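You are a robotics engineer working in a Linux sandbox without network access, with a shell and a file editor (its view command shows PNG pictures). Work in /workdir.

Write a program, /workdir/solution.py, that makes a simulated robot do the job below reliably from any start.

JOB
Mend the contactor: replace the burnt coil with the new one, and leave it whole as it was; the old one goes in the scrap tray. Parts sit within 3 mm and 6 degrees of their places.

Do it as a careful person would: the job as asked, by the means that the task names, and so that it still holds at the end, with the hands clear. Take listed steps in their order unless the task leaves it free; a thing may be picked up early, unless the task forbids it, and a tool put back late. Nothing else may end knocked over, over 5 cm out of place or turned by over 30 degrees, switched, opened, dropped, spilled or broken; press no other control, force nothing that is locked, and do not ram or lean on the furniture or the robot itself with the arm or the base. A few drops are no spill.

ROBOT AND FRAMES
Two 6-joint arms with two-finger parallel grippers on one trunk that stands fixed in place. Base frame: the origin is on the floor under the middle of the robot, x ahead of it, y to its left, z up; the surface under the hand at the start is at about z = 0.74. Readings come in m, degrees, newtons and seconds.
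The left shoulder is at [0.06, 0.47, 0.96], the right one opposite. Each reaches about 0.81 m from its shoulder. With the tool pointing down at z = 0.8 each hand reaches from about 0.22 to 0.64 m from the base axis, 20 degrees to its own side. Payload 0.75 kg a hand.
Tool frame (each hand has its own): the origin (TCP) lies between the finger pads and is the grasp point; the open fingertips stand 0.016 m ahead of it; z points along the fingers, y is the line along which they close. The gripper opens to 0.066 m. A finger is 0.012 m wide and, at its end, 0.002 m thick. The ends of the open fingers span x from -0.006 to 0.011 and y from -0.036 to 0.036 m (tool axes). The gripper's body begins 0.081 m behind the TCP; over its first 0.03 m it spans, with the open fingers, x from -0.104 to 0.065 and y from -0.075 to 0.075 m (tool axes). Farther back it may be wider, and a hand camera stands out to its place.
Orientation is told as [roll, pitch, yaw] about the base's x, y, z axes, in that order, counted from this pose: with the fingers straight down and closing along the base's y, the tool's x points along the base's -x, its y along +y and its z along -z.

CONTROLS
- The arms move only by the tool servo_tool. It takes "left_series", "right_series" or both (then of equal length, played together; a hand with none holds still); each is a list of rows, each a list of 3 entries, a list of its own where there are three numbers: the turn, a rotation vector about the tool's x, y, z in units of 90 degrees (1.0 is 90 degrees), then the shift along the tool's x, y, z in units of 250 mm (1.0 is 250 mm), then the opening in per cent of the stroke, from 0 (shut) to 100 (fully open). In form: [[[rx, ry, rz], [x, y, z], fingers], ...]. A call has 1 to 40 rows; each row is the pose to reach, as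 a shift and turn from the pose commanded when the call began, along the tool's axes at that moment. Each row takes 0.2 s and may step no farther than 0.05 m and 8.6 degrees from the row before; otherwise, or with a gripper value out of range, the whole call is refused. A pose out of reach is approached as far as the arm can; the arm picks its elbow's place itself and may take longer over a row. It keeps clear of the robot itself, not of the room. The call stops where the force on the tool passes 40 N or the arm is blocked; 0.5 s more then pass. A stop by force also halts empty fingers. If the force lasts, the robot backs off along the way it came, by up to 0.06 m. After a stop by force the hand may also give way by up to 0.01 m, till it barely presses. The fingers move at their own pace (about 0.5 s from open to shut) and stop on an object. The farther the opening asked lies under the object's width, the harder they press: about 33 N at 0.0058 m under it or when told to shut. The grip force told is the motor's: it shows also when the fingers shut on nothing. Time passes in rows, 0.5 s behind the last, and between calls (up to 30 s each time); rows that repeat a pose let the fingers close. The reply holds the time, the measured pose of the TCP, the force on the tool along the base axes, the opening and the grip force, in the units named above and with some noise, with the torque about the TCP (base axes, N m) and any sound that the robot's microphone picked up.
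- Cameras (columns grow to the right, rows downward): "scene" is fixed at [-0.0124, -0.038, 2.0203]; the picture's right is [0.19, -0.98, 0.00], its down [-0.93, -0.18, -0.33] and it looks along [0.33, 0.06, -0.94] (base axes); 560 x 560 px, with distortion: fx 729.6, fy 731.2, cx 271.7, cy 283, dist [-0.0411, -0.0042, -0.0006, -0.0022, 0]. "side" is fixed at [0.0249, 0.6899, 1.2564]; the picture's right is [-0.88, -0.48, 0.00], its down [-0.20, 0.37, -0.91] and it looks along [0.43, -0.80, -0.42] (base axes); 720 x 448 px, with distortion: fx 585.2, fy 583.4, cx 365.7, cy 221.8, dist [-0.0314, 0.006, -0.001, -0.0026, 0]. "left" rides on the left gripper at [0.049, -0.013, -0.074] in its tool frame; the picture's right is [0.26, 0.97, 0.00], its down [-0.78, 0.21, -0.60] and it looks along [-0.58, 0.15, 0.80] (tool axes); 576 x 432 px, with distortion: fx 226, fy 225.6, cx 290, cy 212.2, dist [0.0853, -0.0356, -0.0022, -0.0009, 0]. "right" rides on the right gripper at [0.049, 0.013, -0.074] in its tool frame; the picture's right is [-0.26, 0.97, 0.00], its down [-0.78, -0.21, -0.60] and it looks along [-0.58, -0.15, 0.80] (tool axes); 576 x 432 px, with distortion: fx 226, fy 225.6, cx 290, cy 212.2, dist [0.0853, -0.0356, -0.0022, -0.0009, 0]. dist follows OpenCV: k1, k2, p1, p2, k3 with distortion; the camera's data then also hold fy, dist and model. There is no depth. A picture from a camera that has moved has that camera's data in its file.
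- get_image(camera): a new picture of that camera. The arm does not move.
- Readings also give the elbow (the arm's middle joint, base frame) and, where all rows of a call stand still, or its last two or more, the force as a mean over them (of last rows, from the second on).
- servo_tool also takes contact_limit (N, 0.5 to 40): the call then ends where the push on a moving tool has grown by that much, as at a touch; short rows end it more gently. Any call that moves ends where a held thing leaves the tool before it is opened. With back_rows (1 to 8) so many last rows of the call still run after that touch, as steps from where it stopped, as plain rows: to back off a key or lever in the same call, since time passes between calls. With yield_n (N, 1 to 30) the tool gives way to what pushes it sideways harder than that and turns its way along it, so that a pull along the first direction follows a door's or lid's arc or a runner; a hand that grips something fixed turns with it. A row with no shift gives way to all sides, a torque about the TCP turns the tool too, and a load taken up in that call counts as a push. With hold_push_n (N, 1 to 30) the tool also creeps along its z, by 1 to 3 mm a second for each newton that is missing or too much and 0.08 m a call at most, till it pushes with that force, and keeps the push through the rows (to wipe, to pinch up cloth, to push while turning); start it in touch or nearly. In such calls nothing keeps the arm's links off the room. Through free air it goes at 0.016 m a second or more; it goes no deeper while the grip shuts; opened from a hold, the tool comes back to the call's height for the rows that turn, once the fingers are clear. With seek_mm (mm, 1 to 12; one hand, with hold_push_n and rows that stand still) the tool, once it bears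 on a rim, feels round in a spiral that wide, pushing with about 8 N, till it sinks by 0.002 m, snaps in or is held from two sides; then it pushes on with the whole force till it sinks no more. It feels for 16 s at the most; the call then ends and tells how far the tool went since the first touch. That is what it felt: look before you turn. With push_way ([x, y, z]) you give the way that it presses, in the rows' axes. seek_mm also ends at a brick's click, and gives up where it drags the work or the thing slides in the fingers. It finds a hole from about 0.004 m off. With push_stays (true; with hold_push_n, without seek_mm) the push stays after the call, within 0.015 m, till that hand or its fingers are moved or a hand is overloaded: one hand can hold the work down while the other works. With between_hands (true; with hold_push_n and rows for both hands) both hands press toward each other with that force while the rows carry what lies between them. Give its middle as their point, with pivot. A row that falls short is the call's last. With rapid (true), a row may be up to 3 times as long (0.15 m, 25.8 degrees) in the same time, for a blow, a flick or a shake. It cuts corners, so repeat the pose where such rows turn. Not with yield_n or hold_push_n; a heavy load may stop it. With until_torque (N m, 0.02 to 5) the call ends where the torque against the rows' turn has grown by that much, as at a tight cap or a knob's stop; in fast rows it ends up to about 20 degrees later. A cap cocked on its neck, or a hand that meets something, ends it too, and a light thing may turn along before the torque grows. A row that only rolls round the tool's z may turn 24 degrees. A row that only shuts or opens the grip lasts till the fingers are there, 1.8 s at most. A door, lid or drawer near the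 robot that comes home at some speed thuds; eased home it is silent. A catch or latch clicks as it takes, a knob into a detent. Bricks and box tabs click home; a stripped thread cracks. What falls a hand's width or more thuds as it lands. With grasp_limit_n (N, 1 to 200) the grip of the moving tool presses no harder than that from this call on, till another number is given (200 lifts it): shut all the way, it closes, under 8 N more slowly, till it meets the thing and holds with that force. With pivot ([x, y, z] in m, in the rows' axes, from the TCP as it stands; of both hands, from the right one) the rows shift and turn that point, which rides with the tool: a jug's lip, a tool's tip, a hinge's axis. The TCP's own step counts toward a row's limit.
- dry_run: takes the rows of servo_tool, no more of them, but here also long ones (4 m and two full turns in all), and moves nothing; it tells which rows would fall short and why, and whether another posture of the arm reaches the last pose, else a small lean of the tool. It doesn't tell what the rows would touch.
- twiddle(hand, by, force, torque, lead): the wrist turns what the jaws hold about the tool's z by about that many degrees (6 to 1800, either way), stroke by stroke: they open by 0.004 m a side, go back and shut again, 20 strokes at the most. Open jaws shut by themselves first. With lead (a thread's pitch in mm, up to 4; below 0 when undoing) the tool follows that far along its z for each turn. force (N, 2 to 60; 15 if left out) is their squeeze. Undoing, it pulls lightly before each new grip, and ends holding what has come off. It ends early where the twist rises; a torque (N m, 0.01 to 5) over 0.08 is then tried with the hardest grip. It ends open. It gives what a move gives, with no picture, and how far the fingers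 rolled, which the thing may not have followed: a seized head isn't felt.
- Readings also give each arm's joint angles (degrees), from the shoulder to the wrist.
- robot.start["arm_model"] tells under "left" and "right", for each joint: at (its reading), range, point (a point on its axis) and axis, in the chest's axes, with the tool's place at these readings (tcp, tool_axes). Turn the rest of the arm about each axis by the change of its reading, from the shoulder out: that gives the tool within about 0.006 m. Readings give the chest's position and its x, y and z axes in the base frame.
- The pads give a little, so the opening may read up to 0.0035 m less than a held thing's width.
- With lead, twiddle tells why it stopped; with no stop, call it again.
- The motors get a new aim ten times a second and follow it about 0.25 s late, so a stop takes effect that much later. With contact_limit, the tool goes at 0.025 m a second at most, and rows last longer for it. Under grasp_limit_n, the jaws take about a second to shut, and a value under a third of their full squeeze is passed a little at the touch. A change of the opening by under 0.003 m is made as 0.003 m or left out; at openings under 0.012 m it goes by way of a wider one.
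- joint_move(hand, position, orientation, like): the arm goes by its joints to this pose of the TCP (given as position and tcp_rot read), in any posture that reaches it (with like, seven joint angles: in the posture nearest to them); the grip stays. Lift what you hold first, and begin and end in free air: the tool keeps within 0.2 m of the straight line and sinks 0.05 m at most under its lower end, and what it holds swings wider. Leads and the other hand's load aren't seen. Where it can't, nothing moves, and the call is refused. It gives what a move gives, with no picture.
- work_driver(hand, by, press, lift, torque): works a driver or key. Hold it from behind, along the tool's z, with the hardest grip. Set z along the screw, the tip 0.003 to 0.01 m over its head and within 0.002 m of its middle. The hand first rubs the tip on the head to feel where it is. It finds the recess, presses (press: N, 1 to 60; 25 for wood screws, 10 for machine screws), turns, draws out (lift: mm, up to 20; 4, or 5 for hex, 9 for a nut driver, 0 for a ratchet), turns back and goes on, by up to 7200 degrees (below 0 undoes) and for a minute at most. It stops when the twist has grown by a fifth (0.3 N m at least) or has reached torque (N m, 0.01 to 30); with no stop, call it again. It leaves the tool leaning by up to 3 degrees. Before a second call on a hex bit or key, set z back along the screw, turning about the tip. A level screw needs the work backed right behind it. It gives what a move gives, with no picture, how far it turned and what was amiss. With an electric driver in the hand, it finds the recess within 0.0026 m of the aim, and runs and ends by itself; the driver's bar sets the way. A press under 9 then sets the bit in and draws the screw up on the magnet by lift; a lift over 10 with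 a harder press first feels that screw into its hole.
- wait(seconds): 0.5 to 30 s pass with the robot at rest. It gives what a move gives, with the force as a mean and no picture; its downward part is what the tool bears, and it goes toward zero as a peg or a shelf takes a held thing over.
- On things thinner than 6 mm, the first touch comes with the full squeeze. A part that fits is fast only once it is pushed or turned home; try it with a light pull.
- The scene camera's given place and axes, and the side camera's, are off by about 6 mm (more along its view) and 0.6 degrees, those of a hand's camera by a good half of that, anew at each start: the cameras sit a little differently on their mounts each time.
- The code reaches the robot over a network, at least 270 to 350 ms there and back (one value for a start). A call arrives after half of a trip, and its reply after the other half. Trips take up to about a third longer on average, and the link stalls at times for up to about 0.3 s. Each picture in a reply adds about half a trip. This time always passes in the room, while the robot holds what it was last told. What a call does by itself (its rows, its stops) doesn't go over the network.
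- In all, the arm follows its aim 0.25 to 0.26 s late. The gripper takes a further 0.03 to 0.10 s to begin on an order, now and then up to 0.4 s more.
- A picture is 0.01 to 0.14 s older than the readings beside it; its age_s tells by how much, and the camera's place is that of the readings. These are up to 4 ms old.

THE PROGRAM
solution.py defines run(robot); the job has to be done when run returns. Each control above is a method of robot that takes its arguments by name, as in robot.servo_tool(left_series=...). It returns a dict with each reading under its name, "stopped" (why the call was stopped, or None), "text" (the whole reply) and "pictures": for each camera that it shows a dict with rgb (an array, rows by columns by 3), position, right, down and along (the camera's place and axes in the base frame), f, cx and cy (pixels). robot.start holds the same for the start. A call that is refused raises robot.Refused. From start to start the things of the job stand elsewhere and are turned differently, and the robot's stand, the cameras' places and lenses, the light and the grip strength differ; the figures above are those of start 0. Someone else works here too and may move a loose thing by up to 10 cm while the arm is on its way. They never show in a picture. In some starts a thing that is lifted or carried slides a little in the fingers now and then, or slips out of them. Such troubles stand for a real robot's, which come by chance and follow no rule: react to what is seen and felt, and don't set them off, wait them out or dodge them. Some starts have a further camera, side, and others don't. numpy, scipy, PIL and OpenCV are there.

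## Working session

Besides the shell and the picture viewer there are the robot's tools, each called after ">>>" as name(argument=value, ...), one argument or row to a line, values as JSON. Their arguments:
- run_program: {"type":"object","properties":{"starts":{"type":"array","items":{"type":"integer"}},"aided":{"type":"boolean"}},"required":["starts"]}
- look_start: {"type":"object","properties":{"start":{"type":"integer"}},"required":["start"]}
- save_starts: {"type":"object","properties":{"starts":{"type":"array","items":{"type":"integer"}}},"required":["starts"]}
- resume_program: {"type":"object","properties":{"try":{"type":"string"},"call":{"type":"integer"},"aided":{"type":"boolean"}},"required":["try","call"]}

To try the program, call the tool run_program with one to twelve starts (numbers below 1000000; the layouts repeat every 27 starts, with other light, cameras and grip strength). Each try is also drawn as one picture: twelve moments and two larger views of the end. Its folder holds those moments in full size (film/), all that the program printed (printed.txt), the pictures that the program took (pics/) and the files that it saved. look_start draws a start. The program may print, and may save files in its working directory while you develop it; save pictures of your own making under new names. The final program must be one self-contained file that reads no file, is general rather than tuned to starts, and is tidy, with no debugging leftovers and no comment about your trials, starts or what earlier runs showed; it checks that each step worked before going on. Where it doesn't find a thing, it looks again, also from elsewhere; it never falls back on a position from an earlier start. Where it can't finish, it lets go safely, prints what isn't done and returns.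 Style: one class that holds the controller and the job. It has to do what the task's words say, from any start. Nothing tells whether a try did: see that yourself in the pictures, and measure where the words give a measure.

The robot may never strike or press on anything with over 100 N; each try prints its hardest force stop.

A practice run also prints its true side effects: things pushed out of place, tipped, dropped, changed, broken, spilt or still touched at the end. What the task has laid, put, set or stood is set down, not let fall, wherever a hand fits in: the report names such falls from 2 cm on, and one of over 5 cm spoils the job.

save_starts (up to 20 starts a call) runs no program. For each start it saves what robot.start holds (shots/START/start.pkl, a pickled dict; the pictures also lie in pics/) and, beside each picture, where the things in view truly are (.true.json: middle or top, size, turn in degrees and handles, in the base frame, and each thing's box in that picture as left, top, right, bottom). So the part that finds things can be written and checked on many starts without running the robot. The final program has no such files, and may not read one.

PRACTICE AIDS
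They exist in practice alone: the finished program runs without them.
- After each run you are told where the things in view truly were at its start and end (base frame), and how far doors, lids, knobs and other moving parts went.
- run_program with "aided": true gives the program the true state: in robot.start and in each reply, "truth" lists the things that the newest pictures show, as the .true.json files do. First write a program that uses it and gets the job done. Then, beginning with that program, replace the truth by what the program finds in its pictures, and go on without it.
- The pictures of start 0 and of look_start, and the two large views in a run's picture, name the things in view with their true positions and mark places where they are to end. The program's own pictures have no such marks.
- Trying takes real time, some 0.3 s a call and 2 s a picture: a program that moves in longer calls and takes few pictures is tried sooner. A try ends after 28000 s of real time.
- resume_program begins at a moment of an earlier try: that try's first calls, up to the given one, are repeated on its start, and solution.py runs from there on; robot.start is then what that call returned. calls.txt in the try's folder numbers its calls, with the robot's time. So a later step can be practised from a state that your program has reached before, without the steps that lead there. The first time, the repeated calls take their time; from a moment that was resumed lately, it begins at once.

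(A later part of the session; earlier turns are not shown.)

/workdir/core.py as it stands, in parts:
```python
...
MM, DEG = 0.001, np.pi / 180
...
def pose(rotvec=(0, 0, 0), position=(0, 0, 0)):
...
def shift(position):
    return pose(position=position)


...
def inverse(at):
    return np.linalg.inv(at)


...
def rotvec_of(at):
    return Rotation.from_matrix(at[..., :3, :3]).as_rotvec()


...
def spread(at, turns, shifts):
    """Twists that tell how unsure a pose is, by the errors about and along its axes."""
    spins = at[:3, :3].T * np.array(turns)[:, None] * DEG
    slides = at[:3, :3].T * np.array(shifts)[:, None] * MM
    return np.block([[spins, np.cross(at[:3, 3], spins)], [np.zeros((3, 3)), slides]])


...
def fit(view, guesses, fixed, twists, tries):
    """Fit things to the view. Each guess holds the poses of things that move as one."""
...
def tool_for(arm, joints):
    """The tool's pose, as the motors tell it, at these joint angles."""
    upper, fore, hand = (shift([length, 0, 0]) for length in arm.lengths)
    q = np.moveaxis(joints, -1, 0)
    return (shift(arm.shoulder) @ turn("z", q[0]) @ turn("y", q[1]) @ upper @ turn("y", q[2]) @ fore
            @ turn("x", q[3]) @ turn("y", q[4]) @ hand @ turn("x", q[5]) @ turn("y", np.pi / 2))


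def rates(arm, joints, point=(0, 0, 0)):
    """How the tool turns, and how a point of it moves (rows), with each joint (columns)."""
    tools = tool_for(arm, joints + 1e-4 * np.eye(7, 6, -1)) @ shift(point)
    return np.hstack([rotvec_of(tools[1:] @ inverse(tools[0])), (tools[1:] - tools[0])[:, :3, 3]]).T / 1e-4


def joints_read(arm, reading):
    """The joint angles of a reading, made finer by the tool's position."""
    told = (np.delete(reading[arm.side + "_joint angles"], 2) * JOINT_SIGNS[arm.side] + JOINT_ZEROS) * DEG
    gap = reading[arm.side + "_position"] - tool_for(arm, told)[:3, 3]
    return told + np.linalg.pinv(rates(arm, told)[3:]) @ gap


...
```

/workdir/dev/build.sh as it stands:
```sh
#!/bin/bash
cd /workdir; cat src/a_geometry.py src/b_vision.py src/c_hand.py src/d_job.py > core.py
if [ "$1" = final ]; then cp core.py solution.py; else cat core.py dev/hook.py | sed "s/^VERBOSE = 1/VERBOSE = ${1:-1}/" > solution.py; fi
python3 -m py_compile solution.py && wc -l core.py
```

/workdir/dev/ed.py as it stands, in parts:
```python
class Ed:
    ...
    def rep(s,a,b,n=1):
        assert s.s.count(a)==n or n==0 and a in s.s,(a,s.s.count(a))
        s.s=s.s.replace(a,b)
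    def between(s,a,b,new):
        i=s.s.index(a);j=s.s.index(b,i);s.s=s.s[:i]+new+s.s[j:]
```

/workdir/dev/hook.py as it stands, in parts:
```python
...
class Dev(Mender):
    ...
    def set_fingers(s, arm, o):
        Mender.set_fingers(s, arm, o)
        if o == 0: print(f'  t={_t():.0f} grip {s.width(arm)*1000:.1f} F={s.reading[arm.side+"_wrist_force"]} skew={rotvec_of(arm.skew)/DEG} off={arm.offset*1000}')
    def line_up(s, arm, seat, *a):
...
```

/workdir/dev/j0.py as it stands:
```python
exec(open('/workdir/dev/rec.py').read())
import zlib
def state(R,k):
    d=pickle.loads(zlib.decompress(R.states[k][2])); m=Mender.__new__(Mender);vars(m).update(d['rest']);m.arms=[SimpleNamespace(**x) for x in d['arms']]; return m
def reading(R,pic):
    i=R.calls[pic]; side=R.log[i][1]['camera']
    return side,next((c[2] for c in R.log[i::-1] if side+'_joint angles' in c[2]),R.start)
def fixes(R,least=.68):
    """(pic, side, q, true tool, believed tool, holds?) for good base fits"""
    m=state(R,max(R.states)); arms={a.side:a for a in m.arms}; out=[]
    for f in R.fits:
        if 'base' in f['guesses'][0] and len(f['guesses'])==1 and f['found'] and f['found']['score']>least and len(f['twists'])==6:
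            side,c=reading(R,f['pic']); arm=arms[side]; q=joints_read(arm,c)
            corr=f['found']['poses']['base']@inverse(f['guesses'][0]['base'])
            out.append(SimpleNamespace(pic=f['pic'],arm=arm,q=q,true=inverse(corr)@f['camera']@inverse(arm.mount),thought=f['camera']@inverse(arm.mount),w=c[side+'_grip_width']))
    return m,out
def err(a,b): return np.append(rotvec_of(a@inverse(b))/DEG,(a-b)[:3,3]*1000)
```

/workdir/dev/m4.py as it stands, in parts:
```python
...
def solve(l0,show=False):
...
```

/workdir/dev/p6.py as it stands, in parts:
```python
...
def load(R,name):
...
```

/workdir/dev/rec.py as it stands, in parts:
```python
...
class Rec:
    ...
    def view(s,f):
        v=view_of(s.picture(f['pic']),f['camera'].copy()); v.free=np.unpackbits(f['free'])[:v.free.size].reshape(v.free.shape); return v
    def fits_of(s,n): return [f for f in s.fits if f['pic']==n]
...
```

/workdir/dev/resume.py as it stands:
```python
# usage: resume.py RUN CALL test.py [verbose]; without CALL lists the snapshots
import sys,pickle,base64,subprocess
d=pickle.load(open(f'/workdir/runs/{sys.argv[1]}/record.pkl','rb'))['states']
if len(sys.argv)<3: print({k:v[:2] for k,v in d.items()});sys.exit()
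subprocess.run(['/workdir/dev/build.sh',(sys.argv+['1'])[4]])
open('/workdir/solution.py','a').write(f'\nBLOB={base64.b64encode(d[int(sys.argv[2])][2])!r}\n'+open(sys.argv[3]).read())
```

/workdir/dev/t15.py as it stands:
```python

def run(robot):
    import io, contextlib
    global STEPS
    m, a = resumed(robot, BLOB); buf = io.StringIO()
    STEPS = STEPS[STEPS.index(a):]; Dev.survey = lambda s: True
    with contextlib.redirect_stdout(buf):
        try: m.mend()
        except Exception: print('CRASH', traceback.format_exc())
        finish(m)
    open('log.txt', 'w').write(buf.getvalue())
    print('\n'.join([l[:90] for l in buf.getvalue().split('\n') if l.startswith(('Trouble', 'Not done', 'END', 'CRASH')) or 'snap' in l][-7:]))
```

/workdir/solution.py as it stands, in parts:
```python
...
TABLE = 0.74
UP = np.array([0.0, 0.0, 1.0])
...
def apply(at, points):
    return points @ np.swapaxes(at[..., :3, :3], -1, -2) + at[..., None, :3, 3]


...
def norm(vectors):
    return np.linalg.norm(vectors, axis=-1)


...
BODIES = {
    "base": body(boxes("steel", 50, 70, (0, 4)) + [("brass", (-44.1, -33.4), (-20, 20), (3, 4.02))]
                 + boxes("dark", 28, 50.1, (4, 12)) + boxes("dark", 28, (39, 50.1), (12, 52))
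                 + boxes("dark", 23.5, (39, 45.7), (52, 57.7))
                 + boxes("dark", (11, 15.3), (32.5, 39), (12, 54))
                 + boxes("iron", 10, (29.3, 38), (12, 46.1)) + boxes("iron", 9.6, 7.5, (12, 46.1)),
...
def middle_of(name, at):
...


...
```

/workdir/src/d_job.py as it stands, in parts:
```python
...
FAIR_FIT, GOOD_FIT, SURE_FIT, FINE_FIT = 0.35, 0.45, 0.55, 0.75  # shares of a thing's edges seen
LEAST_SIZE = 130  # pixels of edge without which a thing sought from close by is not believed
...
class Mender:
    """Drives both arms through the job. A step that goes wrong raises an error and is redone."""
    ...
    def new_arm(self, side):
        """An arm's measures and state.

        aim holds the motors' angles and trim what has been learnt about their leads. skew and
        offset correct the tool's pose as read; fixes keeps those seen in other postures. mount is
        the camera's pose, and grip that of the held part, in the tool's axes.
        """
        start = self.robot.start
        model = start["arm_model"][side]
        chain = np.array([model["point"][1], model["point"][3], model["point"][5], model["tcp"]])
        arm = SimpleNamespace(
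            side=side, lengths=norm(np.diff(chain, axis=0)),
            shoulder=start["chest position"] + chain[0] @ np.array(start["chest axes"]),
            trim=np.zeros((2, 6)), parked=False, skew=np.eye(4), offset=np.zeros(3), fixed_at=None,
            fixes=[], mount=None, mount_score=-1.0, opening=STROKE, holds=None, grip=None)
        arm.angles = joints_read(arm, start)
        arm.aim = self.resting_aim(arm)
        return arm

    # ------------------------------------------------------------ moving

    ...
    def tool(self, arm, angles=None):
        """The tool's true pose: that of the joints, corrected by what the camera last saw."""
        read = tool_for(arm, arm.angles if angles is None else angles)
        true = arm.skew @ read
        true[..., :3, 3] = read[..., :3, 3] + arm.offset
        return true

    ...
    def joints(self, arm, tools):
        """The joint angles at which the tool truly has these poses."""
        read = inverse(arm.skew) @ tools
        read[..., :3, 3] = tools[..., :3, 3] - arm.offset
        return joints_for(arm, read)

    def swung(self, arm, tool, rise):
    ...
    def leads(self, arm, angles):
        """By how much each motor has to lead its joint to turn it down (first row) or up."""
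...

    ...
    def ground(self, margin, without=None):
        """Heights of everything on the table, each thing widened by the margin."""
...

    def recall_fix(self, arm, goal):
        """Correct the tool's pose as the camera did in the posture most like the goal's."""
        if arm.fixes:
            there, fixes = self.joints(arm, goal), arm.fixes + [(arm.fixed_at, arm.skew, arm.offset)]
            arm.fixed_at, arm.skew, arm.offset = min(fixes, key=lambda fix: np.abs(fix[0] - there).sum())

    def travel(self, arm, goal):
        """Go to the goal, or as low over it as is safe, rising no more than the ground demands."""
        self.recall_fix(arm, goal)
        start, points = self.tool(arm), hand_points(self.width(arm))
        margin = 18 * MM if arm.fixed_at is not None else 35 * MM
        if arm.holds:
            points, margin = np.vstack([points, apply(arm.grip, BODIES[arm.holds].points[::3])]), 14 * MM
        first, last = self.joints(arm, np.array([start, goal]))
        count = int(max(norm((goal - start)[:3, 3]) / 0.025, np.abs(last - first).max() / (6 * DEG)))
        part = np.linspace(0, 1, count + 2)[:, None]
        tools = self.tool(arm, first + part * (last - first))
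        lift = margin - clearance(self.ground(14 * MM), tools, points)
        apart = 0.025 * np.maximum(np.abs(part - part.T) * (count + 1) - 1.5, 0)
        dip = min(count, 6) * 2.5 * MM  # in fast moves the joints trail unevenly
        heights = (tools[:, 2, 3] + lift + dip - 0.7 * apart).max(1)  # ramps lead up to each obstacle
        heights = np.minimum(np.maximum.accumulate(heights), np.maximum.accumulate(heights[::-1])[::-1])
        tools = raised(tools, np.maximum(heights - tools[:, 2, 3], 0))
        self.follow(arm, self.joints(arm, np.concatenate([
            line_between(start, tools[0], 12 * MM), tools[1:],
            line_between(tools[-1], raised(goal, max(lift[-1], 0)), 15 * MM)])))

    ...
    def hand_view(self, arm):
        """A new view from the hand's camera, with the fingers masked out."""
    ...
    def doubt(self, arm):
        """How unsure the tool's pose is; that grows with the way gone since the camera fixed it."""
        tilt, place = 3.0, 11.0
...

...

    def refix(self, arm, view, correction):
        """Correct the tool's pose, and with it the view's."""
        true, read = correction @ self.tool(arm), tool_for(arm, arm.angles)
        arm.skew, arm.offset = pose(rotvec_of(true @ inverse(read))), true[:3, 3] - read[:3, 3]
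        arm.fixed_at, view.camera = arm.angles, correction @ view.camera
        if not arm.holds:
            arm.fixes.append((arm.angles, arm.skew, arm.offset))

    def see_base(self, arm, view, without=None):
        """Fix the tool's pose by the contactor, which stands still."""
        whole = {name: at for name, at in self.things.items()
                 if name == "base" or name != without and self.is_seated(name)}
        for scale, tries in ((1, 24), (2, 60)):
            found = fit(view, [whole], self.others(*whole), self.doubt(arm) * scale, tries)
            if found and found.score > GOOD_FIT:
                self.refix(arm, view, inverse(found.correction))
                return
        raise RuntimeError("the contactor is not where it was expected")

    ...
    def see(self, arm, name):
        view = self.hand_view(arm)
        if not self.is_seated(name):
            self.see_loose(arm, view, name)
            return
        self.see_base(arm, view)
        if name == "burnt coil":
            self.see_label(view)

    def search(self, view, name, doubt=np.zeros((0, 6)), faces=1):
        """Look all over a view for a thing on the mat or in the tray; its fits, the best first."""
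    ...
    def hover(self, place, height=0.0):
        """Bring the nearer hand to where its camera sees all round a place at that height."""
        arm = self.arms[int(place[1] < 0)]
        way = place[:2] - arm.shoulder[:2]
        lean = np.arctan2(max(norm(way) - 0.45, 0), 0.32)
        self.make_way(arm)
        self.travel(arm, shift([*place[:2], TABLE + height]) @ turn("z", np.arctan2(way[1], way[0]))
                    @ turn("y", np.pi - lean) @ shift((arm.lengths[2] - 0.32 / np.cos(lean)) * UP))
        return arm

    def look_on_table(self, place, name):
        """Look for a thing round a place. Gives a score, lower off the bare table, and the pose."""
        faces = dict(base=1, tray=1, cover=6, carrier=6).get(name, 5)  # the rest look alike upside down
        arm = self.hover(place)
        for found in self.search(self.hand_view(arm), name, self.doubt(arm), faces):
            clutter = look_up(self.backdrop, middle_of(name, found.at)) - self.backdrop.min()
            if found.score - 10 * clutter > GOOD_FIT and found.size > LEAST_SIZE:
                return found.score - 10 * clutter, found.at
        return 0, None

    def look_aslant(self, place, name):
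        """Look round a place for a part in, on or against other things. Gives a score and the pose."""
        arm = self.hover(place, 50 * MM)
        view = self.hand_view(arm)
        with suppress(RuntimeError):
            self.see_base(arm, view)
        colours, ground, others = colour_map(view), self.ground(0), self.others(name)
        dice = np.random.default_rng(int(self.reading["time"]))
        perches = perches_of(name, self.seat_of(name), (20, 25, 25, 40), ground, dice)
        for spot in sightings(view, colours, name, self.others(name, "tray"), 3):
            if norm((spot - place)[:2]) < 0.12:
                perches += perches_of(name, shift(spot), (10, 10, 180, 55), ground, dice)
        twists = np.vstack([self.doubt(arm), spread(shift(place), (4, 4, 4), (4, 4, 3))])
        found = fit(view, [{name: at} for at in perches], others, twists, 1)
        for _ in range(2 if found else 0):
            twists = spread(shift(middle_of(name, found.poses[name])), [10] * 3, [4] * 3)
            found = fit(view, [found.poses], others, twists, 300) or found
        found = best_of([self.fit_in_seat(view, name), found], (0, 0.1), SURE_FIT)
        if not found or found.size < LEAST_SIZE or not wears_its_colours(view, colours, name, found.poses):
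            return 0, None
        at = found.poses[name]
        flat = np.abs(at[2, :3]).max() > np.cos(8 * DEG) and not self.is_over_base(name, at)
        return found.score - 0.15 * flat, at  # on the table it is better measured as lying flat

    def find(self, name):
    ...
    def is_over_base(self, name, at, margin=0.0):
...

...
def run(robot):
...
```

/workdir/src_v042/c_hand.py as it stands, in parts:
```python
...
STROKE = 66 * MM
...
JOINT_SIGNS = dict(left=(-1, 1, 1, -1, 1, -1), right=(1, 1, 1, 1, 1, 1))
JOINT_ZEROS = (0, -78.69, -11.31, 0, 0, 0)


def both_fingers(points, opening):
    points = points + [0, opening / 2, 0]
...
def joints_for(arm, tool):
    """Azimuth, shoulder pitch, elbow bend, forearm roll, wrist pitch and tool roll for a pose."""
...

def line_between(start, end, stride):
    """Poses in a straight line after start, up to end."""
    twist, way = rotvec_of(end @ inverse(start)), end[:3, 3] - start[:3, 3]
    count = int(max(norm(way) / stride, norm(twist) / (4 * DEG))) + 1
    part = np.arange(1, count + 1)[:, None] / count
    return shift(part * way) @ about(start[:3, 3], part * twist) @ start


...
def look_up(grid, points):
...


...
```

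```bash
cd /workdir; export OMP_NUM_THREADS=1 OPENBLAS_NUM_THREADS=1
cat > dev/j2.py <<'E'
exec(open('/workdir/dev/j0.py').read())
m0,F=fixes(Rec('042_start160')); R=Rec('044_start160'); m,F2=fixes(R); F=[x for x in F if x.pic<=37 and x.arm.side=='left']+F2[:1]
def design(arm,q):
    return np.hstack([rates(arm,q)*2*DEG, np.vstack([np.zeros((3,3)),np.eye(3)*6*MM]), np.vstack([np.eye(3)*.4*DEG,np.zeros((3,3))])])
W=1/np.array([.4*DEG]*3+[1.5*MM]*3)
def e6(a,b): return np.append(rotvec_of(a@inverse(b)),(a-b)[:3,3])
A=np.vstack([design(x.arm,x.q)*W[:,None] for x in F]); b=np.hstack([e6(x.true,tool_for(x.arm,x.q))*W for x in F])
th=np.linalg.solve(A.T@A+np.eye(A.shape[1]),A.T@b); print('dq',th[:6]*2,'t',th[6:9]*6,th[9:]*.4)
print((b-A@th).reshape(-1,6)/W/np.array([DEG]*3+[MM]*3))
for p in (2,5,10,12,18,20,27,33,40,47,60,67):
    f=R.fits_of(p)[0]; v=R.view(f); side,c=reading(R,p); arm=m.arms[0]; q=joints_read(arm,c); read=tool_for(arm,q); e=design(arm,q)@th
    pred=pose(e[:3])@read; pred[:3,3]=read[:3,3]+e[3:]; thought=f['camera']@inverse(arm.mount); v.camera=pred@arm.mount; fx=f['fixed']
    whole={k:fx[k] for k in ('base','new coil')}
    b=fit(v,[whole],{k:a for k,a in fx.items() if k not in whole},spread(shift(pred[:3,3]),[2]*3,[5]*3),60)
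    if not b: continue
    true=inverse(b.correction)@pred
    print(p,(q/DEG).round(),f'{b.score:.2f}/{b.size:.0f}','model err',err(true,pred).round(1),'old err',err(true,thought).round(1),'raw',err(true,read).round(1),flush=True)
E
python3 dev/j2.py | cut -c1-220
```

```text
dq [-0.46  0.1   0.15  2.38 -3.25  1.04] t [-9.45  4.05  4.19] [ 0.03 -0.01  0.06]
[[ 0.15 -0.04  0.01 -0.67 -0.97 -0.46]
 [ 0.02 -0.17  0.09  0.04 -0.28  0.06]
 [ 0.08 -0.15  0.11 -0.27  0.2   0.21]
 [ 0.01  0.12 -0.02  0.05 -0.17  0.18]
 [ 0.07 -0.01  0.11  0.01 -0.16  0.34]
 [ 0.27 -0.06  0.08  0.02 -0.32  0.41]
 [-0.13 -0.21 -0.03 -0.37  1.32 -0.94]
 [-0.11 -0.03  0.03  0.05  1.12 -0.98]
 [ 0.06 -0.08 -0.07 -0.23 -0.   -0.61]
 [-0.14 -0.21 -0.1  -0.12  0.15  1.  ]
 [-0.02 -0.18  0.   -0.31  0.18  0.04]
 [-0.22  1.01 -0.17  1.21 -0.83  1.02]]
5 [ -65.  -33.   66.   59.   54. -102.] 0.59/862 model err [-0.4 -0.2 -0.5 -5.9 -3.9 -1.2] old err [  1.3   1.9  -2.9 -20.9 -12.1   3.5] raw [ -0.7  -1.2  -5.2 -16.  -14.3   4.1]
10 [-17. -41.  70.   1.  55. -19.] 0.88/77 model err [ 0.3 -0.1  0.1  0.5  0.7 -0.2] old err [ 0.3  0.6 -0.1 -3.3  6.6 -0.8] raw [ 1.5 -3.5 -2.5  1.6  4.3  3.6]
12 [-18. -51.  80.  -1.  53.  -2.] 0.75/624 model err [ 0.  -0.4 -0.1 -1.4  0.9  1.5] old err [ 1.3 -0.9 -0.2 -5.2  6.8 -0.3] raw [ 1.2 -4.  -2.6 -0.4  4.5  5.6]
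18 [-24. -51.  79.  -1.  53.  -2.] 0.83/936 model err [-0.2 -0.3 -0.1 -1.4  1.4  1.3] old err [ 0.5 -1.1 -0.2 -2.2  4.1 -0.6] raw [ 0.6 -4.  -2.6 -0.5  3.9  5.4]
20 [ -40.  -52.  105.   88.   34. -122.] 0.65/747 model err [-0.  -0.1 -0.4 -2.9 -1.4 -2.8] old err [  1.9   4.1  -3.  -19.9  -9.9  -4.5] raw [ -0.1   0.9  -5.3 -15.  -12.1  -2.2]
27 [-44. -49.  98.  73.  46. -99.] 0.65/618 model err [-0.3 -0.5  0.1 -4.1 -2.  -2.3] old err [  1.4   3.   -2.5 -16.8 -10.4  -2.7] raw [ -0.6  -0.2  -4.8 -11.9 -12.6  -0.5]
33 [ -40.  -52.  106.   89.   34. -123.] 0.63/680 model err [-0.1 -0.1 -0.1 -2.8 -1.2 -2.3] old err [  1.8   4.   -2.8 -19.7  -9.5  -4.1] raw [ -0.1   0.9  -5.1 -14.9 -11.8  -1.9]
40 [ -44.  -49.   99.   75.   45. -102.] 0.65/634 model err [-0.   0.  -0.1 -3.4 -2.  -3.1] old err [  1.7   3.6  -2.7 -16.6 -10.5  -3.7] raw [ -0.3   0.4  -5.  -11.7 -12.8  -1.5]
47 [ -44.  -49.   98.   74.   46. -100.] 0.68/640 model err [-0.2 -0.  -0.2 -3.3 -2.3 -2.9] old err [  1.5   3.5  -2.8 -16.1 -10.8  -3.3] raw [ -0.4   0.3  -5.1 -11.3 -13.   -1.1]
60 [ -40.  -52.  105.   88.   35. -123.] 0.69/688 model err [-0.1 -0.2 -0.1 -3.2 -1.6 -3. ] old err [  1.8   3.9  -2.7 -19.9 -10.   -4.7] raw [ -0.2   0.8  -5.  -15.  -12.3  -2.5]
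67 [ -37.  -52.  106.   89.   26. -126.] 0.60/715 model err [-0.2 -0.8  0.1 -4.6 -0.7 -3. ] old err [  1.6   3.3  -2.6 -22.7  -8.8  -4.4] raw [ -0.3   0.1  -4.9 -17.9 -11.1  -2.1]
```

```bash
cd /workdir; export OMP_NUM_THREADS=1 OPENBLAS_NUM_THREADS=1
cat > dev/j3.py <<'E'
exec(open('/workdir/dev/j0.py').read())
D={}
for d in sorted(glob.glob('/workdir/runs/0[234]*_start*')):
    n=d.split('/')[-1]
    try:
        R=Rec(n)
        if not R.states or min(R.states)>6 or min(R.states)==0: continue
        m,F=fixes(R,.45)
    except Exception as e: print(n,repr(e)[:60]); continue
    D[n]=[dict(pic=x.pic,side=x.arm.side,q=x.q,true=x.true,thought=x.thought,w=x.w,read=tool_for(x.arm,x.q),J=rates(x.arm,x.q),score=x.score) for x in F]
pickle.dump(D,open('/workdir/dev/jfix.pkl','wb')); print(len(D))
E
sed -i 's/out.append(SimpleNamespace(pic/out.append(SimpleNamespace(score=f["found"]["score"],pic/' dev/j0.py; time python3 dev/j3.py | tail -5
cat runs/04[012]*/log.txt | grep "fit p.*\['base'" | awk '{for(i=1;i<=NF;i++){if($i~/^s=/)s=substr($i,3); if($i~/^n=/)n=substr($i,3)} if($2!="p0") print s,n}' | python3 -c "
import sys,numpy as np
a=np.loadtxt(sys.stdin);a=a[a[:,0]>.45];print(len(a),np.percentile(a[:,0],[0,1,5,25,50]),np.percentile(a[:,1],[0,1,5,25,50]))"
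```

```text
031_start84 FileNotFoundError(2, 'No such file or directory')
131
949 [0.53 0.6  0.66 0.75 0.8 ] [175.   234.84 295.4  497.   726.  ]
real	0m4.942s
user	0m3.998s
sys	0m0.605s
```

```bash
cd /workdir; export OMP_NUM_THREADS=1 OPENBLAS_NUM_THREADS=1
cat > dev/j4.py <<'E'
exec(open('/workdir/dev/j0.py').read())
from scipy.optimize import minimize
D=pickle.load(open('/workdir/dev/jfix.pkl','rb'))
U=np.array([DEG]*3+[MM]*3)
runs=[]
for n,F in D.items():
    keep=[]
    for x in F:
        if x['score']>.65 and all(y['side']!=x['side'] or np.abs(x['q']-y['q']).sum()>10*DEG for y in keep): keep.append(x)
    if len(keep)<2: continue
    A=[];b=[];G=[]
    for x in keep:
        J=x['J']*DEG/U[:,None]; a=np.zeros((6,16)); k=6*(x['side']=='right'); a[:,k:k+6]=J; a[3:,12:15]=np.eye(3); a[2,15]=1
        A.append(a); b.append(err(x['true'],x['read'])); G.append(np.hstack([J[:,[1,2,4]],J*x['J'][5]]))
    runs.append((np.vstack(A),np.hstack(b),np.vstack(G),keep))
print(len(runs),np.mean([len(r[3]) for r in runs]))
def nll(p,useG,ret=False):
    s=np.exp(p); P=np.concatenate([s[:6],s[:6],[s[6],s[6],s[7],s[8]]])**2; H=0;g=0;c=0
    for A,b,G,_ in runs:
        C=(A*P)@A.T+np.diag(np.tile([s[9]]*3+[s[10]]*3,len(b)//6)**2); L=np.linalg.cholesky(C); z=np.linalg.solve(L,np.column_stack([b,G[:,useG]]))
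        c+=z[:,0]@z[:,0]/2+np.log(np.diag(L)).sum(); H=H+z[:,1:].T@z[:,1:]; g=g+z[:,1:].T@z[:,0]
    mu=np.linalg.solve(H,g) if len(useG) else np.zeros(0)
    return mu if ret else c-(g@mu/2 if len(useG) else 0)
for useG in ([],[0,1,2],[4,5,6,7],[0,1,2,4,5,6,7]):
    r=minimize(nll,np.log([1,1,1,2,2,2,5,3,.5,.3,1]),args=(useG,),method='L-BFGS-B'); print(useG,round(r.fun),np.exp(r.x),nll(r.x,useG,True),flush=True)
E
time python3 dev/j4.py
```

```text
131 6.6106870229007635
[] 189 [1.02 0.24 0.36 2.38 1.74 1.83 8.45 3.99 0.52 0.18 0.67] []
[0, 1, 2] 170 [0.97 0.25 0.26 2.38 1.71 1.82 8.45 4.01 0.51 0.18 0.66] [-0.18  0.46 -0.39]
[4, 5, 6, 7] 122 [1.03 0.23 0.28 2.38 1.73 1.83 8.43 4.53 0.51 0.18 0.64] [-0.24 -0.17 -2.92 -3.3 ]
[0, 1, 2, 4, 5, 6, 7] -1 [0.92 0.11 0.2  2.36 1.7  1.85 8.78 0.97 0.41 0.19 0.64] [-2.96  2.1  -0.43 -3.97  3.61 -4.45 -4.52]
real	0m11.169s
user	0m11.094s
sys	0m0.056s
```

```bash
cd /workdir; python3 - <<'E'
exec(open('/workdir/dev/ed.py').read())
with Ed('src/c_hand.py') as e:
    e.rep('''JOINT_ZEROS = (0, -78.69, -11.31, 0, 0, 0)
''','''JOINT_ZEROS = (0, -78.69, -11.31, 0, 0, 0)
# How far each joint may stand from its reading, and the contactor from where it was first seen.
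PLAY = np.append(np.array([1.0, 0.25, 0.35, 2.4, 1.75, 1.85]) * DEG, np.array([8, 8, 4]) * MM)
''')
    e.rep('''def line_between(''','''def joint_biases(arm):
    """How far the joints stand from their readings, by the tool's poses as the contactor told them."""
    effects, gaps, noise = [np.diag(1 / PLAY)], [np.zeros(len(PLAY))], np.repeat([0.3 * DEG, MM], 3)
    for angles, true in arm.bearings:
        read = tool_for(arm, angles)
        effects.append(np.hstack([rates(arm, angles), np.eye(6, 3, -3)]) / noise[:, None])
        gaps.append(np.append(rotvec_of(true @ inverse(read)), (true - read)[:3, 3]) / noise)
    return (np.linalg.pinv(np.vstack(effects)) @ np.hstack(gaps))[:6]


def line_between(''')
with Ed('src/d_job.py') as e:
    e.rep('''        aim holds the motors' angles and trim what has been learnt about their leads. skew and
        offset correct the tool's pose as read; fixes keeps those seen in other postures. mount is
        the camera's pose, and grip that of the held part, in the tool's axes.
''','''        aim holds the motors' angles and trim what has been learnt about their leads. bias corrects
        the joints' readings, and skew and offset what is left of the tool's error. A fix is a pair
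        of joint angles and the tool's pose as seen at them; bearings are the fixes by the contactor.
        mount is the camera's pose, and grip that of the held part, in the tool's axes.
''')
    e.rep('''            trim=np.zeros((2, 6)), parked=False, skew=np.eye(4), offset=np.zeros(3), fixed_at=None,
            fixes=[], mount=None, mount_score=-1.0, opening=STROKE, holds=None, grip=None)
''','''            trim=np.zeros((2, 6)), bias=np.zeros(6), skew=np.eye(4), offset=np.zeros(3),
            fixed_at=None, fixes=[], bearings=[], mount=None, mount_score=-1.0,
            parked=False, opening=STROKE, holds=None, grip=None)
''')
    e.rep('''        read = tool_for(arm, arm.angles if angles is None else angles)
''','''        read = tool_for(arm, (arm.angles if angles is None else angles) + arm.bias)
''')
    e.rep('''        return joints_for(arm, read)
''','''        return joints_for(arm, read) - arm.bias
''')
    e.between('    def recall_fix(','    def travel(','''    def adopt_fix(self, arm, angles, true):
        """Correct the tool's pose so that it is the true one at these joint angles."""
        read, arm.fixed_at = tool_for(arm, angles + arm.bias), angles
        arm.skew, arm.offset = pose(rotvec_of(true @ inverse(read))), (true - read)[:3, 3]

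    def recall_fix(self, arm, goal):
        """Correct the tool's pose as the camera did in the posture most like the goal's."""
        if arm.fixes:
            there, fixes = self.joints(arm, goal), arm.fixes + [(arm.fixed_at, self.tool(arm, arm.fixed_at))]
            self.adopt_fix(arm, *min(fixes, key=lambda fix: np.abs(fix[0] - there).sum()))

''')
    e.between('    def refix(','    def see_base(','''    def refix(self, arm, view, correction, bearing=False):
        """Correct the tool's pose, and with it the view's; a bearing also tells the joints' biases."""
        fix, view.camera = (arm.angles, correction @ self.tool(arm)), correction @ view.camera
        if bearing:
            arm.bearings.append(fix)
            arm.bias = joint_biases(arm)
        if not arm.holds:
            arm.fixes.append(fix)
        self.adopt_fix(arm, *fix)

''')
    e.rep('''            if found and found.score > GOOD_FIT:
                self.refix(arm, view, inverse(found.correction))
''','''            if found and found.score > GOOD_FIT and found.size > LEAST_SIZE:
                self.refix(arm, view, inverse(found.correction), bearing=found.score > SURE_FIT)
''')
    e.rep('''        """Bring the nearer hand to where its camera sees all round a place at that height."""
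''','''        """Bring the nearer hand over a place at that height. Gives its view and the doubt about it."""
''')
    e.rep('''* UP))
        return arm
''','''* UP))
        view = self.hand_view(arm)
        if "base" in self.things:
            with suppress(RuntimeError):
                self.see_base(arm, view)
        return view, self.doubt(arm)
''')
    e.rep('''        arm = self.hover(place)
        for found in self.search(self.hand_view(arm), name, self.doubt(arm), faces):
''','''        view, doubt = self.hover(place)
        for found in self.search(view, name, doubt, faces):
''')
    e.rep('''        arm = self.hover(place, 50 * MM)
        view = self.hand_view(arm)
        with suppress(RuntimeError):
            self.see_base(arm, view)
''','''        view, doubt = self.hover(place, 50 * MM)
''')
    e.rep('''        twists = np.vstack([self.doubt(arm), spread(shift(place), (4, 4, 4), (4, 4, 3))])
''','''        twists = np.vstack([doubt, spread(shift(place), (4, 4, 4), (4, 4, 3))])
''')
    e.rep('''        flat = np.abs(at[2, :3]).max() > np.cos(8 * DEG) and not self.is_over_base(name, at)
        return found.score - 0.15 * flat, at  # on the table it is better measured as lying flat
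''','''        if look_up(self.ground(6 * MM), apply(at, BODIES[name].points)).max() < TABLE + MM:
            return self.look_on_table(middle_of(name, at), name)  # with nothing to lean on, it lies flat
        return found.score, at
''')
with Ed('dev/hook.py') as e:
    e.rep("off={arm.offset*1000}')","off={arm.offset*1000} bias={arm.bias/DEG}')")
open('/workdir/dev/resume.py','w').write('''# usage: resume.py RUN CALL test.py [verbose]; without CALL lists the snapshots
import sys,pickle,base64,subprocess,zlib
d=pickle.load(open(f'/workdir/runs/{sys.argv[1]}/record.pkl','rb'))['states']
if len(sys.argv)<3: print({k:v[:2] for k,v in d.items()});sys.exit()
subprocess.run(['/workdir/dev/build.sh',(sys.argv+['1'])[4]])
call=int(sys.argv[2]); blob=d[call][2]; S=pickle.loads(zlib.decompress(blob))
if 'bias' not in S['arms'][0]:
    exec(open('/workdir/dev/j0.py').read())
    R=Rec(sys.argv[1]); F=[x for x in fixes(R,.55)[1] if R.calls[x.pic]<call]
    for a in S['arms']:
        arm=SimpleNamespace(**a); m=Mender.__new__(Mender); arm.bias=np.zeros(6)
        def true(q,skew,off):
            r=tool_for(arm,q); t=skew@r; t[:3,3]=r[:3,3]+off; return q,t
        arm.fixes=[true(*f) for f in arm.fixes]; arm.bearings=[(x.q,x.true) for x in F if x.arm.side==arm.side]
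        if arm.fixed_at is not None:
            now=true(arm.fixed_at,arm.skew,arm.offset); arm.bias=joint_biases(arm); m.adopt_fix(arm,*now)
        a.update(vars(arm)); print(arm.side,arm.bias/DEG,rotvec_of(arm.skew)/DEG,arm.offset*1000)
    blob=zlib.compress(pickle.dumps(S))
open('/workdir/solution.py','a').write(f'\\nBLOB={base64.b64encode(blob)!r}\\n'+open(sys.argv[3]).read())
''')
E
awk 'length>108' src/*.py; dev/build.sh 2
cat > dev/j5.py <<'E'
exec(open('/workdir/dev/j0.py').read())
D=pickle.load(open('/workdir/dev/jfix.pkl','rb')); A={a.side:a for a in state(Rec('042_start160'),3).arms}; E=[]
for n,F in D.items():
    try: A={a.side:a for a in state(Rec(n),min(Rec(n).states)).arms}
    except Exception: continue
    for side in A:
        arm=A[side]; arm.bearings=[]; arm.bias=np.zeros(6); m=Mender.__new__(Mender); prev=[]
        for x in F:
            if x['side']!=side: continue
            if prev:
                near=min(prev,key=lambda f:np.abs(f[0]-x['q']).sum()); gone=np.abs(near[0]-x['q']).sum()/DEG; e=[]
                for b in (np.zeros(6),joint_biases(arm)):
                    arm.bias=b; m.adopt_fix(arm,*near); v=err(x['true'],m.tool(arm,x['q'])); e+=[norm(v[:3]),norm(v[3:])]
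                E.append([gone]+e)
            prev.append((x['q'],x['true']))
            if x['score']>.55: arm.bearings.append(prev[-1])
E=np.array(E)
for lo,hi in ((0,5),(5,15),(15,40),(40,80),(80,150),(150,999)):
    s=E[(E[:,0]>=lo)&(E[:,0]<hi)]
    if len(s): print(lo,hi,len(s),'rms old/new',np.sqrt((s[:,1:]**2).mean(0)),'max',s[:,1:].max(0))
E
python3 dev/j5.py
```

```text
            there, fixes = self.joints(arm, goal), arm.fixes + [(arm.fixed_at, self.tool(arm, arm.fixed_at))]
1534 core.py
0 5 1762 rms old/new [0.28 0.82 0.27 0.81] max [1.83 3.91 1.81 3.97]
5 15 949 rms old/new [0.32 1.04 0.3  0.99] max [1.91 3.78 1.91 3.88]
15 40 172 rms old/new [0.47 1.59 0.38 1.32] max [2.47 8.74 2.46 8.74]
40 80 45 rms old/new [0.84 3.55 0.43 2.24] max [1.99 7.33 1.24 8.47]
80 150 24 rms old/new [1.18 4.7  0.68 3.12] max [2.16 8.13 1.14 7.23]
150 999 45 rms old/new [0.74 2.6  0.56 2.22] max [2.07 5.91 1.21 3.48]
```

```bash
cd /workdir; python3 - <<'E'
exec(open('/workdir/dev/ed.py').read())
with Ed('src/d_job.py') as e:
    e.rep('''            there, fixes = self.joints(arm, goal), arm.fixes + [(arm.fixed_at, self.tool(arm, arm.fixed_at))]
            self.adopt_fix(arm, *min(fixes, key=lambda fix: np.abs(fix[0] - there).sum()))
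''','''            there, last = self.joints(arm, goal), (arm.fixed_at, self.tool(arm, arm.fixed_at))
            self.adopt_fix(arm, *min(arm.fixes + [last], key=lambda fix: np.abs(fix[0] - there).sum()))
''')
E
python3 dev/resume.py 044_start160; head -3 runs/044_start160/calls.txt; sed -n '203,206p;293,300p' runs/044_start160/calls.txt | cut -c1-120; python3 dev/resume.py 042_start154 43 dev/t15.py 2
```

```text
{0: ('advance', 'armature'), 31: ('advance', 'armature'), 61: ('advance', 'armature'), 63: ('recover', ()), 67: ('advance', 'armature'), 87: ('insert', 'armature'), 90: ('recover', ()), 94: ('advance', 'armature'), 104: ('recover', ()), 108: ('advance', 'armature'), 124: ('recover', ()), 128: ('advance', 'armature'), 142: ('recover', ()), 146: ('advance', 'armature'), 162: ('recover', ()), 166: ('advance', 'armature'), 182: ('recover', ()), 186: ('advance', 'armature'), 221: ('recover', ()), 225: ('advance', 'armature'), 235: ('recover', ()), 239: ('advance', 'armature'), 255: ('recover', ())}
1 3.6 s servo_tool
2 8.4 s servo_tool
3 8.7 s get_image
203 391.3 s servo_tool
204 392.8 s servo_tool
205 398.9 s servo_tool
206 399.2 s get_image
293 542.5 s get_image
294 546.0 s servo_tool
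295 547.0 s servo_tool
296 548.4 s servo_tool
297 550.0 s servo_tool
298 551.5 s servo_tool
299 555.6 s servo_tool
300 555.9 s get_image
1534 core.py
left [-0.37 -0.14 -0.17 -1.16 -2.4   3.2 ] [-0.44 -0.72 -0.39] [-6.22  7.16  2.25]
right [0. 0. 0. 0. 0. 0.] [0. 0. 0.] [0. 0. 0.]
```

>>> resume_program(
  try="042_start154",
  call=43,
)

```text
start 154: the program ran to its end; ended at 600 s after 282 calls; force stops 0; side effects: none; picture: runs/045_start154/film.png
truly, at the start (base frame, m): new coil middle [0.475, 0.024, 0.755], turned -57.0 degrees; arc cover middle [0.35, 0.045, 0.809], turned -90.0 degrees; burnt coil middle [0.35, 0.045, 0.767], turned -90.0 degrees; scrap tray top [0.357, -0.1, 0.744], turned 73.0 degrees; scrap tray middle [0.357, -0.1, 0.755], turned 73.0 degrees; blue plug middle [0.275, -0.371, 0.746], turned -90.0 degrees; black plug middle [0.315, -0.383, 0.746], turned -90.0 degrees; brown plug middle [0.235, -0.371, 0.746], turned -90.0 degrees; leaflet middle [0.661, 0.042, 0.873], turned -95.0 degrees; green plug middle [0.195, -0.383, 0.746], turned -90.0 degrees
truly, at the end (base frame, m): new coil middle [0.351, 0.044, 0.767], turned -90.0 degrees; arc cover middle [0.35, 0.045, 0.809], turned -90.0 degrees; burnt coil middle [0.357, -0.098, 0.759], turned -122.0 degrees; scrap tray top [0.357, -0.1, 0.744], turned 73.0 degrees; black plug middle [0.315, -0.383, 0.746], turned -90.0 degrees; blue plug middle [0.275, -0.371, 0.746], turned -90.0 degrees; brown plug middle [0.235, -0.371, 0.746], turned -90.0 degrees; green plug middle [0.195, -0.383, 0.746], turned -90.0 degrees; grey plug middle [0.155, -0.395, 0.746], turned -90.0 degrees; wiring chart middle [0.649, -0.47, 0.873], turned -90.0 degrees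; scrap tray middle [0.357, -0.1, 0.755], turned 73.0 degrees
Trouble: the carrier is not between the fingers.
  t=591 call 278 HEARD snap STOP None F=[3.9, -2.9, 24.1] w=0.0
END t 599.7 calls 282 pics 54 cpu 85
```

```bash
cd /workdir; grep -v '^     mv\|mount' runs/045_start154/log.txt | cut -c1-210 | sed -n '1,8p;/PLAN carrier/,/PLAN cover/p' | grep -v "fit p.*s=0.[0-3]" | head -70; python3 dev/resume.py 044_start160 94 dev/t15.py 2
```

```text
  t=90 p0 SEARCH carrier 0.33/156 [232.8  209.74] up=[0. 0. 1.]; 0.32/175 [219.97 191.37] up=[0. 0. 1.]; 0.31/183 [210.77 225.2 ] up=[0. 0. 1.];
   fit p1 ['base', 'armature', 'burnt coil'] s=0.71 n=520 u=1.1 d=[ 1.2  -6.33 -0.65] r=[-0.62 -1.16 -0.71]
t=285 call 116 p24 PLAN carrier->seat left via=aside up=[1. 0. 0.]>[1. 0. 0.] from [227.28 213.96 776.15] lean 15 span 0.302 roll 77 to [505.79 142.81 776.15] lean 15 span 0.573 roll 64
   fit p24 ['carrier'] s=0.80 n=211 u=1.2 d=[  0.51 -10.16  -1.94] r=[-1.67 -0.54 -0.29]
   fit p25 ['carrier'] s=0.77 n=276 u=0.5 d=[-1.03 -1.4   0.91] r=[-0.16 -0.57  0.03]
  t=306 descend touch=False e=[ 1.02 -1.2  -0.21] F=[-0.7, 2.0, 6.7]
  t=309 grip 16.7 F=[-2.5, 1.9, 6.9] skew=[ 1.31  0.39 -0.38] off=[-9.09  0.61  8.68] bias=[ 0.58  0.15  0.4  -1.02 -3.19  4.05]
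Trouble: the carrier is not between the fingers.
  t=322 p26 SEARCH carrier 0.34/156 [234.82 207.94] up=[0. 0. 1.]; 0.33/184 [211.31 223.53] up=[0. 0. 1.]; 0.31/182 [221.22 190.56] up=[0. 0. 1.];
   fit p27 ['base', 'new coil', 'armature'] s=0.73 n=536 u=0.4 d=[ 0.33 -0.69  0.74] r=[-0.21 -0.18 -0.02]
   fit p27 ['carrier'] s=0.67 n=196 u=2.3 d=[ -2.47 -20.51   0.23] r=[-0.13 -0.04 -1.54]
   fit p27 ['carrier'] s=0.67 n=196 u=0.1 d=[ 0.01 -0.04  0.08] r=[-0.   -0.01 -0.03]
   fit p27 ['carrier'] s=0.67 n=196 u=2.2 d=[-1.82 19.9   0.3 ] r=[ 0.11 -0.04 -1.55]
   fit p27 ['carrier'] s=0.67 n=196 u=0.1 d=[0.01 0.08 0.07] r=[-0.   -0.01  0.03]
   fit p27 ['carrier'] s=0.66 n=196 u=0.6 d=[-4.18 -1.56  0.28] r=[-0.02 -0.02 -1.48]
   fit p27 ['carrier'] s=0.67 n=196 u=0.1 d=[-0.02 -0.01  0.08] r=[-0.   -0.01 -0.06]
   fit p27 ['carrier'] s=0.44 n=41 u=2.2 d=[ 19.78 -13.65   3.1 ] r=[-0.39 -0.27  0.12]
  t=328 p27 SEARCH carrier 0.67/196 [223.5  209.54] up=[1. 0. 0.]; 0.67/196 [223.52 209.61] up=[1. 0. 0.]; 0.67/196 [223.53 209.57] up=[1. 0. 0.]; 0.38/53 [ 381.19 -108.27] up=[1. 0. 0.];
   fit p28 ['base', 'new coil', 'armature'] s=0.72 n=521 u=0.3 d=[0.72 0.09 0.1 ] r=[-0.01 -0.15  0.07]
   fit p28 ['carrier'] s=0.64 n=197 u=2.3 d=[ -3.34 -20.1    0.15] r=[-0.12 -0.04 -1.62]
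   fit p28 ['carrier'] s=0.64 n=197 u=0.1 d=[-0.05 -0.07  0.06] r=[-0.   -0.02  0.01]
   fit p28 ['carrier'] s=0.64 n=199 u=1.9 d=[-3.66 16.88  0.14] r=[ 0.1  -0.   -1.54]
   fit p28 ['carrier'] s=0.64 n=197 u=0.4 d=[0.11 1.99 0.05] r=[ 0.01 -0.02 -0.04]
   fit p28 ['carrier'] s=0.63 n=197 u=1.4 d=[-12.12  -2.27   0.24] r=[-0.03  0.05 -1.52]
   fit p28 ['carrier'] s=0.64 n=197 u=0.1 d=[0.05 0.06 0.05] r=[-0.   -0.02 -0.06]
   fit p28 ['carrier'] s=0.47 n=36 u=2.2 d=[ 19.51 -12.36   3.1 ] r=[-0.38 -0.28 -0.05]
   fit p28 ['carrier'] s=0.40 n=48 u=0.2 d=[ 0.75 -0.15  0.1 ] r=[-0.01 -0.01  0.07]
  t=337 p28 SEARCH carrier 0.64/197 [223.88 209.71] up=[1. 0. 0.]; 0.64/197 [223.93 209.64] up=[1. 0. 0.]; 0.64/197 [223.91 209.71] up=[1. 0. 0.]; 0.40/48 [ 380.48 -107.11] up=[1. 0. 0.];
   fit p29 ['base', 'new coil', 'armature'] s=0.71 n=505 u=0.5 d=[-0.56 -0.09 -1.39] r=[ 0.13  0.08 -0.11]
   fit p29 ['carrier'] s=0.71 n=184 u=2.1 d=[ -4.87 -17.95   0.54] r=[-0.17  0.02 -1.75]
   fit p29 ['carrier'] s=0.73 n=184 u=0.2 d=[-0.02 -0.26  0.09] r=[-0.02 -0.01 -0.07]
   fit p29 ['carrier'] s=0.71 n=184 u=1.8 d=[-3.4  15.63  0.17] r=[ 0.05 -0.02 -1.77]
   fit p29 ['carrier'] s=0.72 n=184 u=0.1 d=[-0.04  0.1   0.09] r=[-0.01 -0.01 -0.03]
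   fit p29 ['carrier'] s=0.43 n=176 u=2.6 d=[-9.19 22.57 -0.24] r=[ 0.15  0.04 -1.68]
   fit p29 ['carrier'] s=0.44 n=180 u=2.1 d=[ 0.29  9.83 -0.08] r=[ 0.06  0.   -0.35]
   fit p29 ['carrier'] s=0.40 n=47 u=2.0 d=[19.1  -9.56  2.97] r=[-0.34 -0.26  1.25]
   fit p29 ['carrier'] s=0.42 n=45 u=0.4 d=[ 1.63 -1.1   0.31] r=[-0.03 -0.02  0.05]
  t=346 p29 SEARCH carrier 0.73/184 [223.59 207.83] up=[1. 0. 0.]; 0.72/184 [223.67 207.65] up=[1. 0. 0.]; 0.44/180 [223.47 196.32] up=[1. 0. 0.]; 0.42/45 [ 380.95 -105.26] up=[1. 0. 0.];
t=346 call 142 p30 PLAN carrier->seat left via=aside up=[1. 0. 0.]>[1. 0. 0.] from [229.46 210.45 776.15] lean 15 span 0.310 roll 79 to [505.79 142.81 776.15] lean 15 span 0.573 roll 64
   fit p30 ['carrier'] s=0.80 n=213 u=1.0 d=[-1.9  -5.97 -1.37] r=[-0.55  0.16 -0.03]
   fit p31 ['carrier'] s=0.70 n=279 u=0.4 d=[ 0.66 -1.42  1.36] r=[-0.04 -0.03  0.34]
  t=371 descend touch=False e=[-0.11 -0.27  0.98] F=[1.0, -1.5, 6.8]
  t=372 grip 17.3 F=[-3.7, 0.6, 6.7] skew=[ 1.64  0.23 -0.58] off=[-7.71 -0.92 11.15] bias=[ 0.53  0.32  0.8  -1.13 -3.64  4.02]
   fit p32 ['carrier'] s=0.40 n=221 u=1.6 d=[0.42 1.   3.2 ] r=[0.77 0.03 1.12]
  UNSEEN grip
  t=386 descend touch=True e=[ 1.94 -0.95 21.75] F=[-0.2, 0.8, 8.5]
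   fit p33 ['carrier'] s=0.68 n=303 u=2.2 d=[18.3  -1.38  0.64] r=[-0.22 -0.27  0.32]
t=393 call 165 p34 PLAN carrier->seat left via=aside up=[ 1. -0. -0.]>[0. 1. 0.] from [517.93 153.35 766.96] lean -45 span 0.492 roll -72 to [489.41 137.16 785.5 ] lean 45 span 0.473 roll -117
   fit p34 ['carrier'] s=0.93 n=241 u=0.4 d=[-1.48  0.88 -1.1 ] r=[-0.17  0.51  0.98]
   fit p35 ['carrier'] s=0.97 n=381 u=0.7 d=[-0.78  1.4   0.69] r=[-0.08  0.45  0.05]
  t=419 descend touch=False e=[-0.28 -0.55  2.44] F=[-8.9, 4.6, 6.2]
  t=421 grip 17.3 F=[-9.5, 4.5, 5.1] skew=[-0.84 -1.3  -0.08] off=[-7.77  1.87 11.14] bias=[ 0.53  0.32  0.8  -1.13 -3.64  4.02]
   fit p36 ['carrier'] s=0.48 n=164 u=0.9 d=[ 0.98  0.05 -0.66] r=[0.22 0.14 0.01]
   fit p36 ['carrier'] s=0.64 n=142 u=1.6 d=[ 6.22  1.84 -1.99] r=[ 0.42 -3.6  -0.13]
  t=428 p36 grip moved [-3.19  0.14  5.93] [ 0.47 -3.58 -0.3 ]
  t=433 descend touch=True e=[ 0.23  0.76 23.51] F=[-8.8, 10.5, 12.4]
   fit p37 ['carrier'] s=0.76 n=279 u=1.9 d=[-0.7  -3.7   0.96] r=[-0.07 -0.49 -8.73]
t=439 call 189 p38 PLAN carrier->seat left via=aside up=[-0.  1. -0.]>[0. 0. 1.] from [497.82 145.66 783.37] lean 55 span 0.454 roll 122 to [300.   232.37 759.31] lean -35 span 0.272 roll -38
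   fit p38 ['carrier'] s=0.80 n=414 u=0.9 d=[-4.57 -3.75  1.21] r=[ 0.68  0.4  -0.45]
   fit p39 ['carrier'] s=0.82 n=323 u=0.5 d=[ 1.03  0.79 -0.34] r=[ 0.31  0.12 -0.17]
  t=464 descend touch=False e=[ 0.33 -0.16  2.27] F=[-4.7, 2.9, 7.8]
  t=466 grip 31.3 F=[-5.0, 3.0, 7.1] skew=[-1.62 -0.67 -0.28] off=[-7.08  2.19  9.56] bias=[ 0.53  0.32  0.8  -1.13 -3.64  4.02]
   fit p40 ['carrier'] s=0.97 n=337 u=2.4 d=[  0.2    1.18 -11.52] r=[ 1.39 -0.37 -0.22]
  t=474 p40 grip moved [-7.74 -0.28  8.64] [ 0.18 -1.39  0.39]
  t=477 descend touch=True e=[ 3.68 -3.29 26.72] F=[-9.6, 7.1, 19.6]
   fit p41 ['carrier'] s=0.98 n=318 u=1.0 d=[ 5.87 -3.59  0.26] r=[ 0.54 -1.33  0.42]
t=483 call 212 p42 PLAN carrier->seat left via=seat up=[0. 0. 1.]>[0. 0. 1.] from [304.51 214.93 764.15] lean 5 span 0.341 roll 46 to [353.46  47.84 817.15] lean 5 span 0.503 roll 34
   fit p42 ['carrier'] s=0.86 n=355 u=1.3 d=[ 2.41 -4.07  0.93] r=[-0.29 -0.1  -0.66]
   fit p43 ['carrier'] s=0.80 n=423 u=0.4 d=[-0.73  0.56  0.5 ] r=[-0.27 -0.02 -0.22]
  t=501 descend touch=False e=[ 1.08 -1.38  0.16] F=[-6.9, 6.0, 4.6]
1534 core.py
left [0. 0. 0. 0. 0. 0.] [ 0.7  -4.08 -1.65] [0.75 2.18 2.  ]
right [0. 0. 0. 0. 0. 0.] [0. 0. 0.] [0. 0. 0.]
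```

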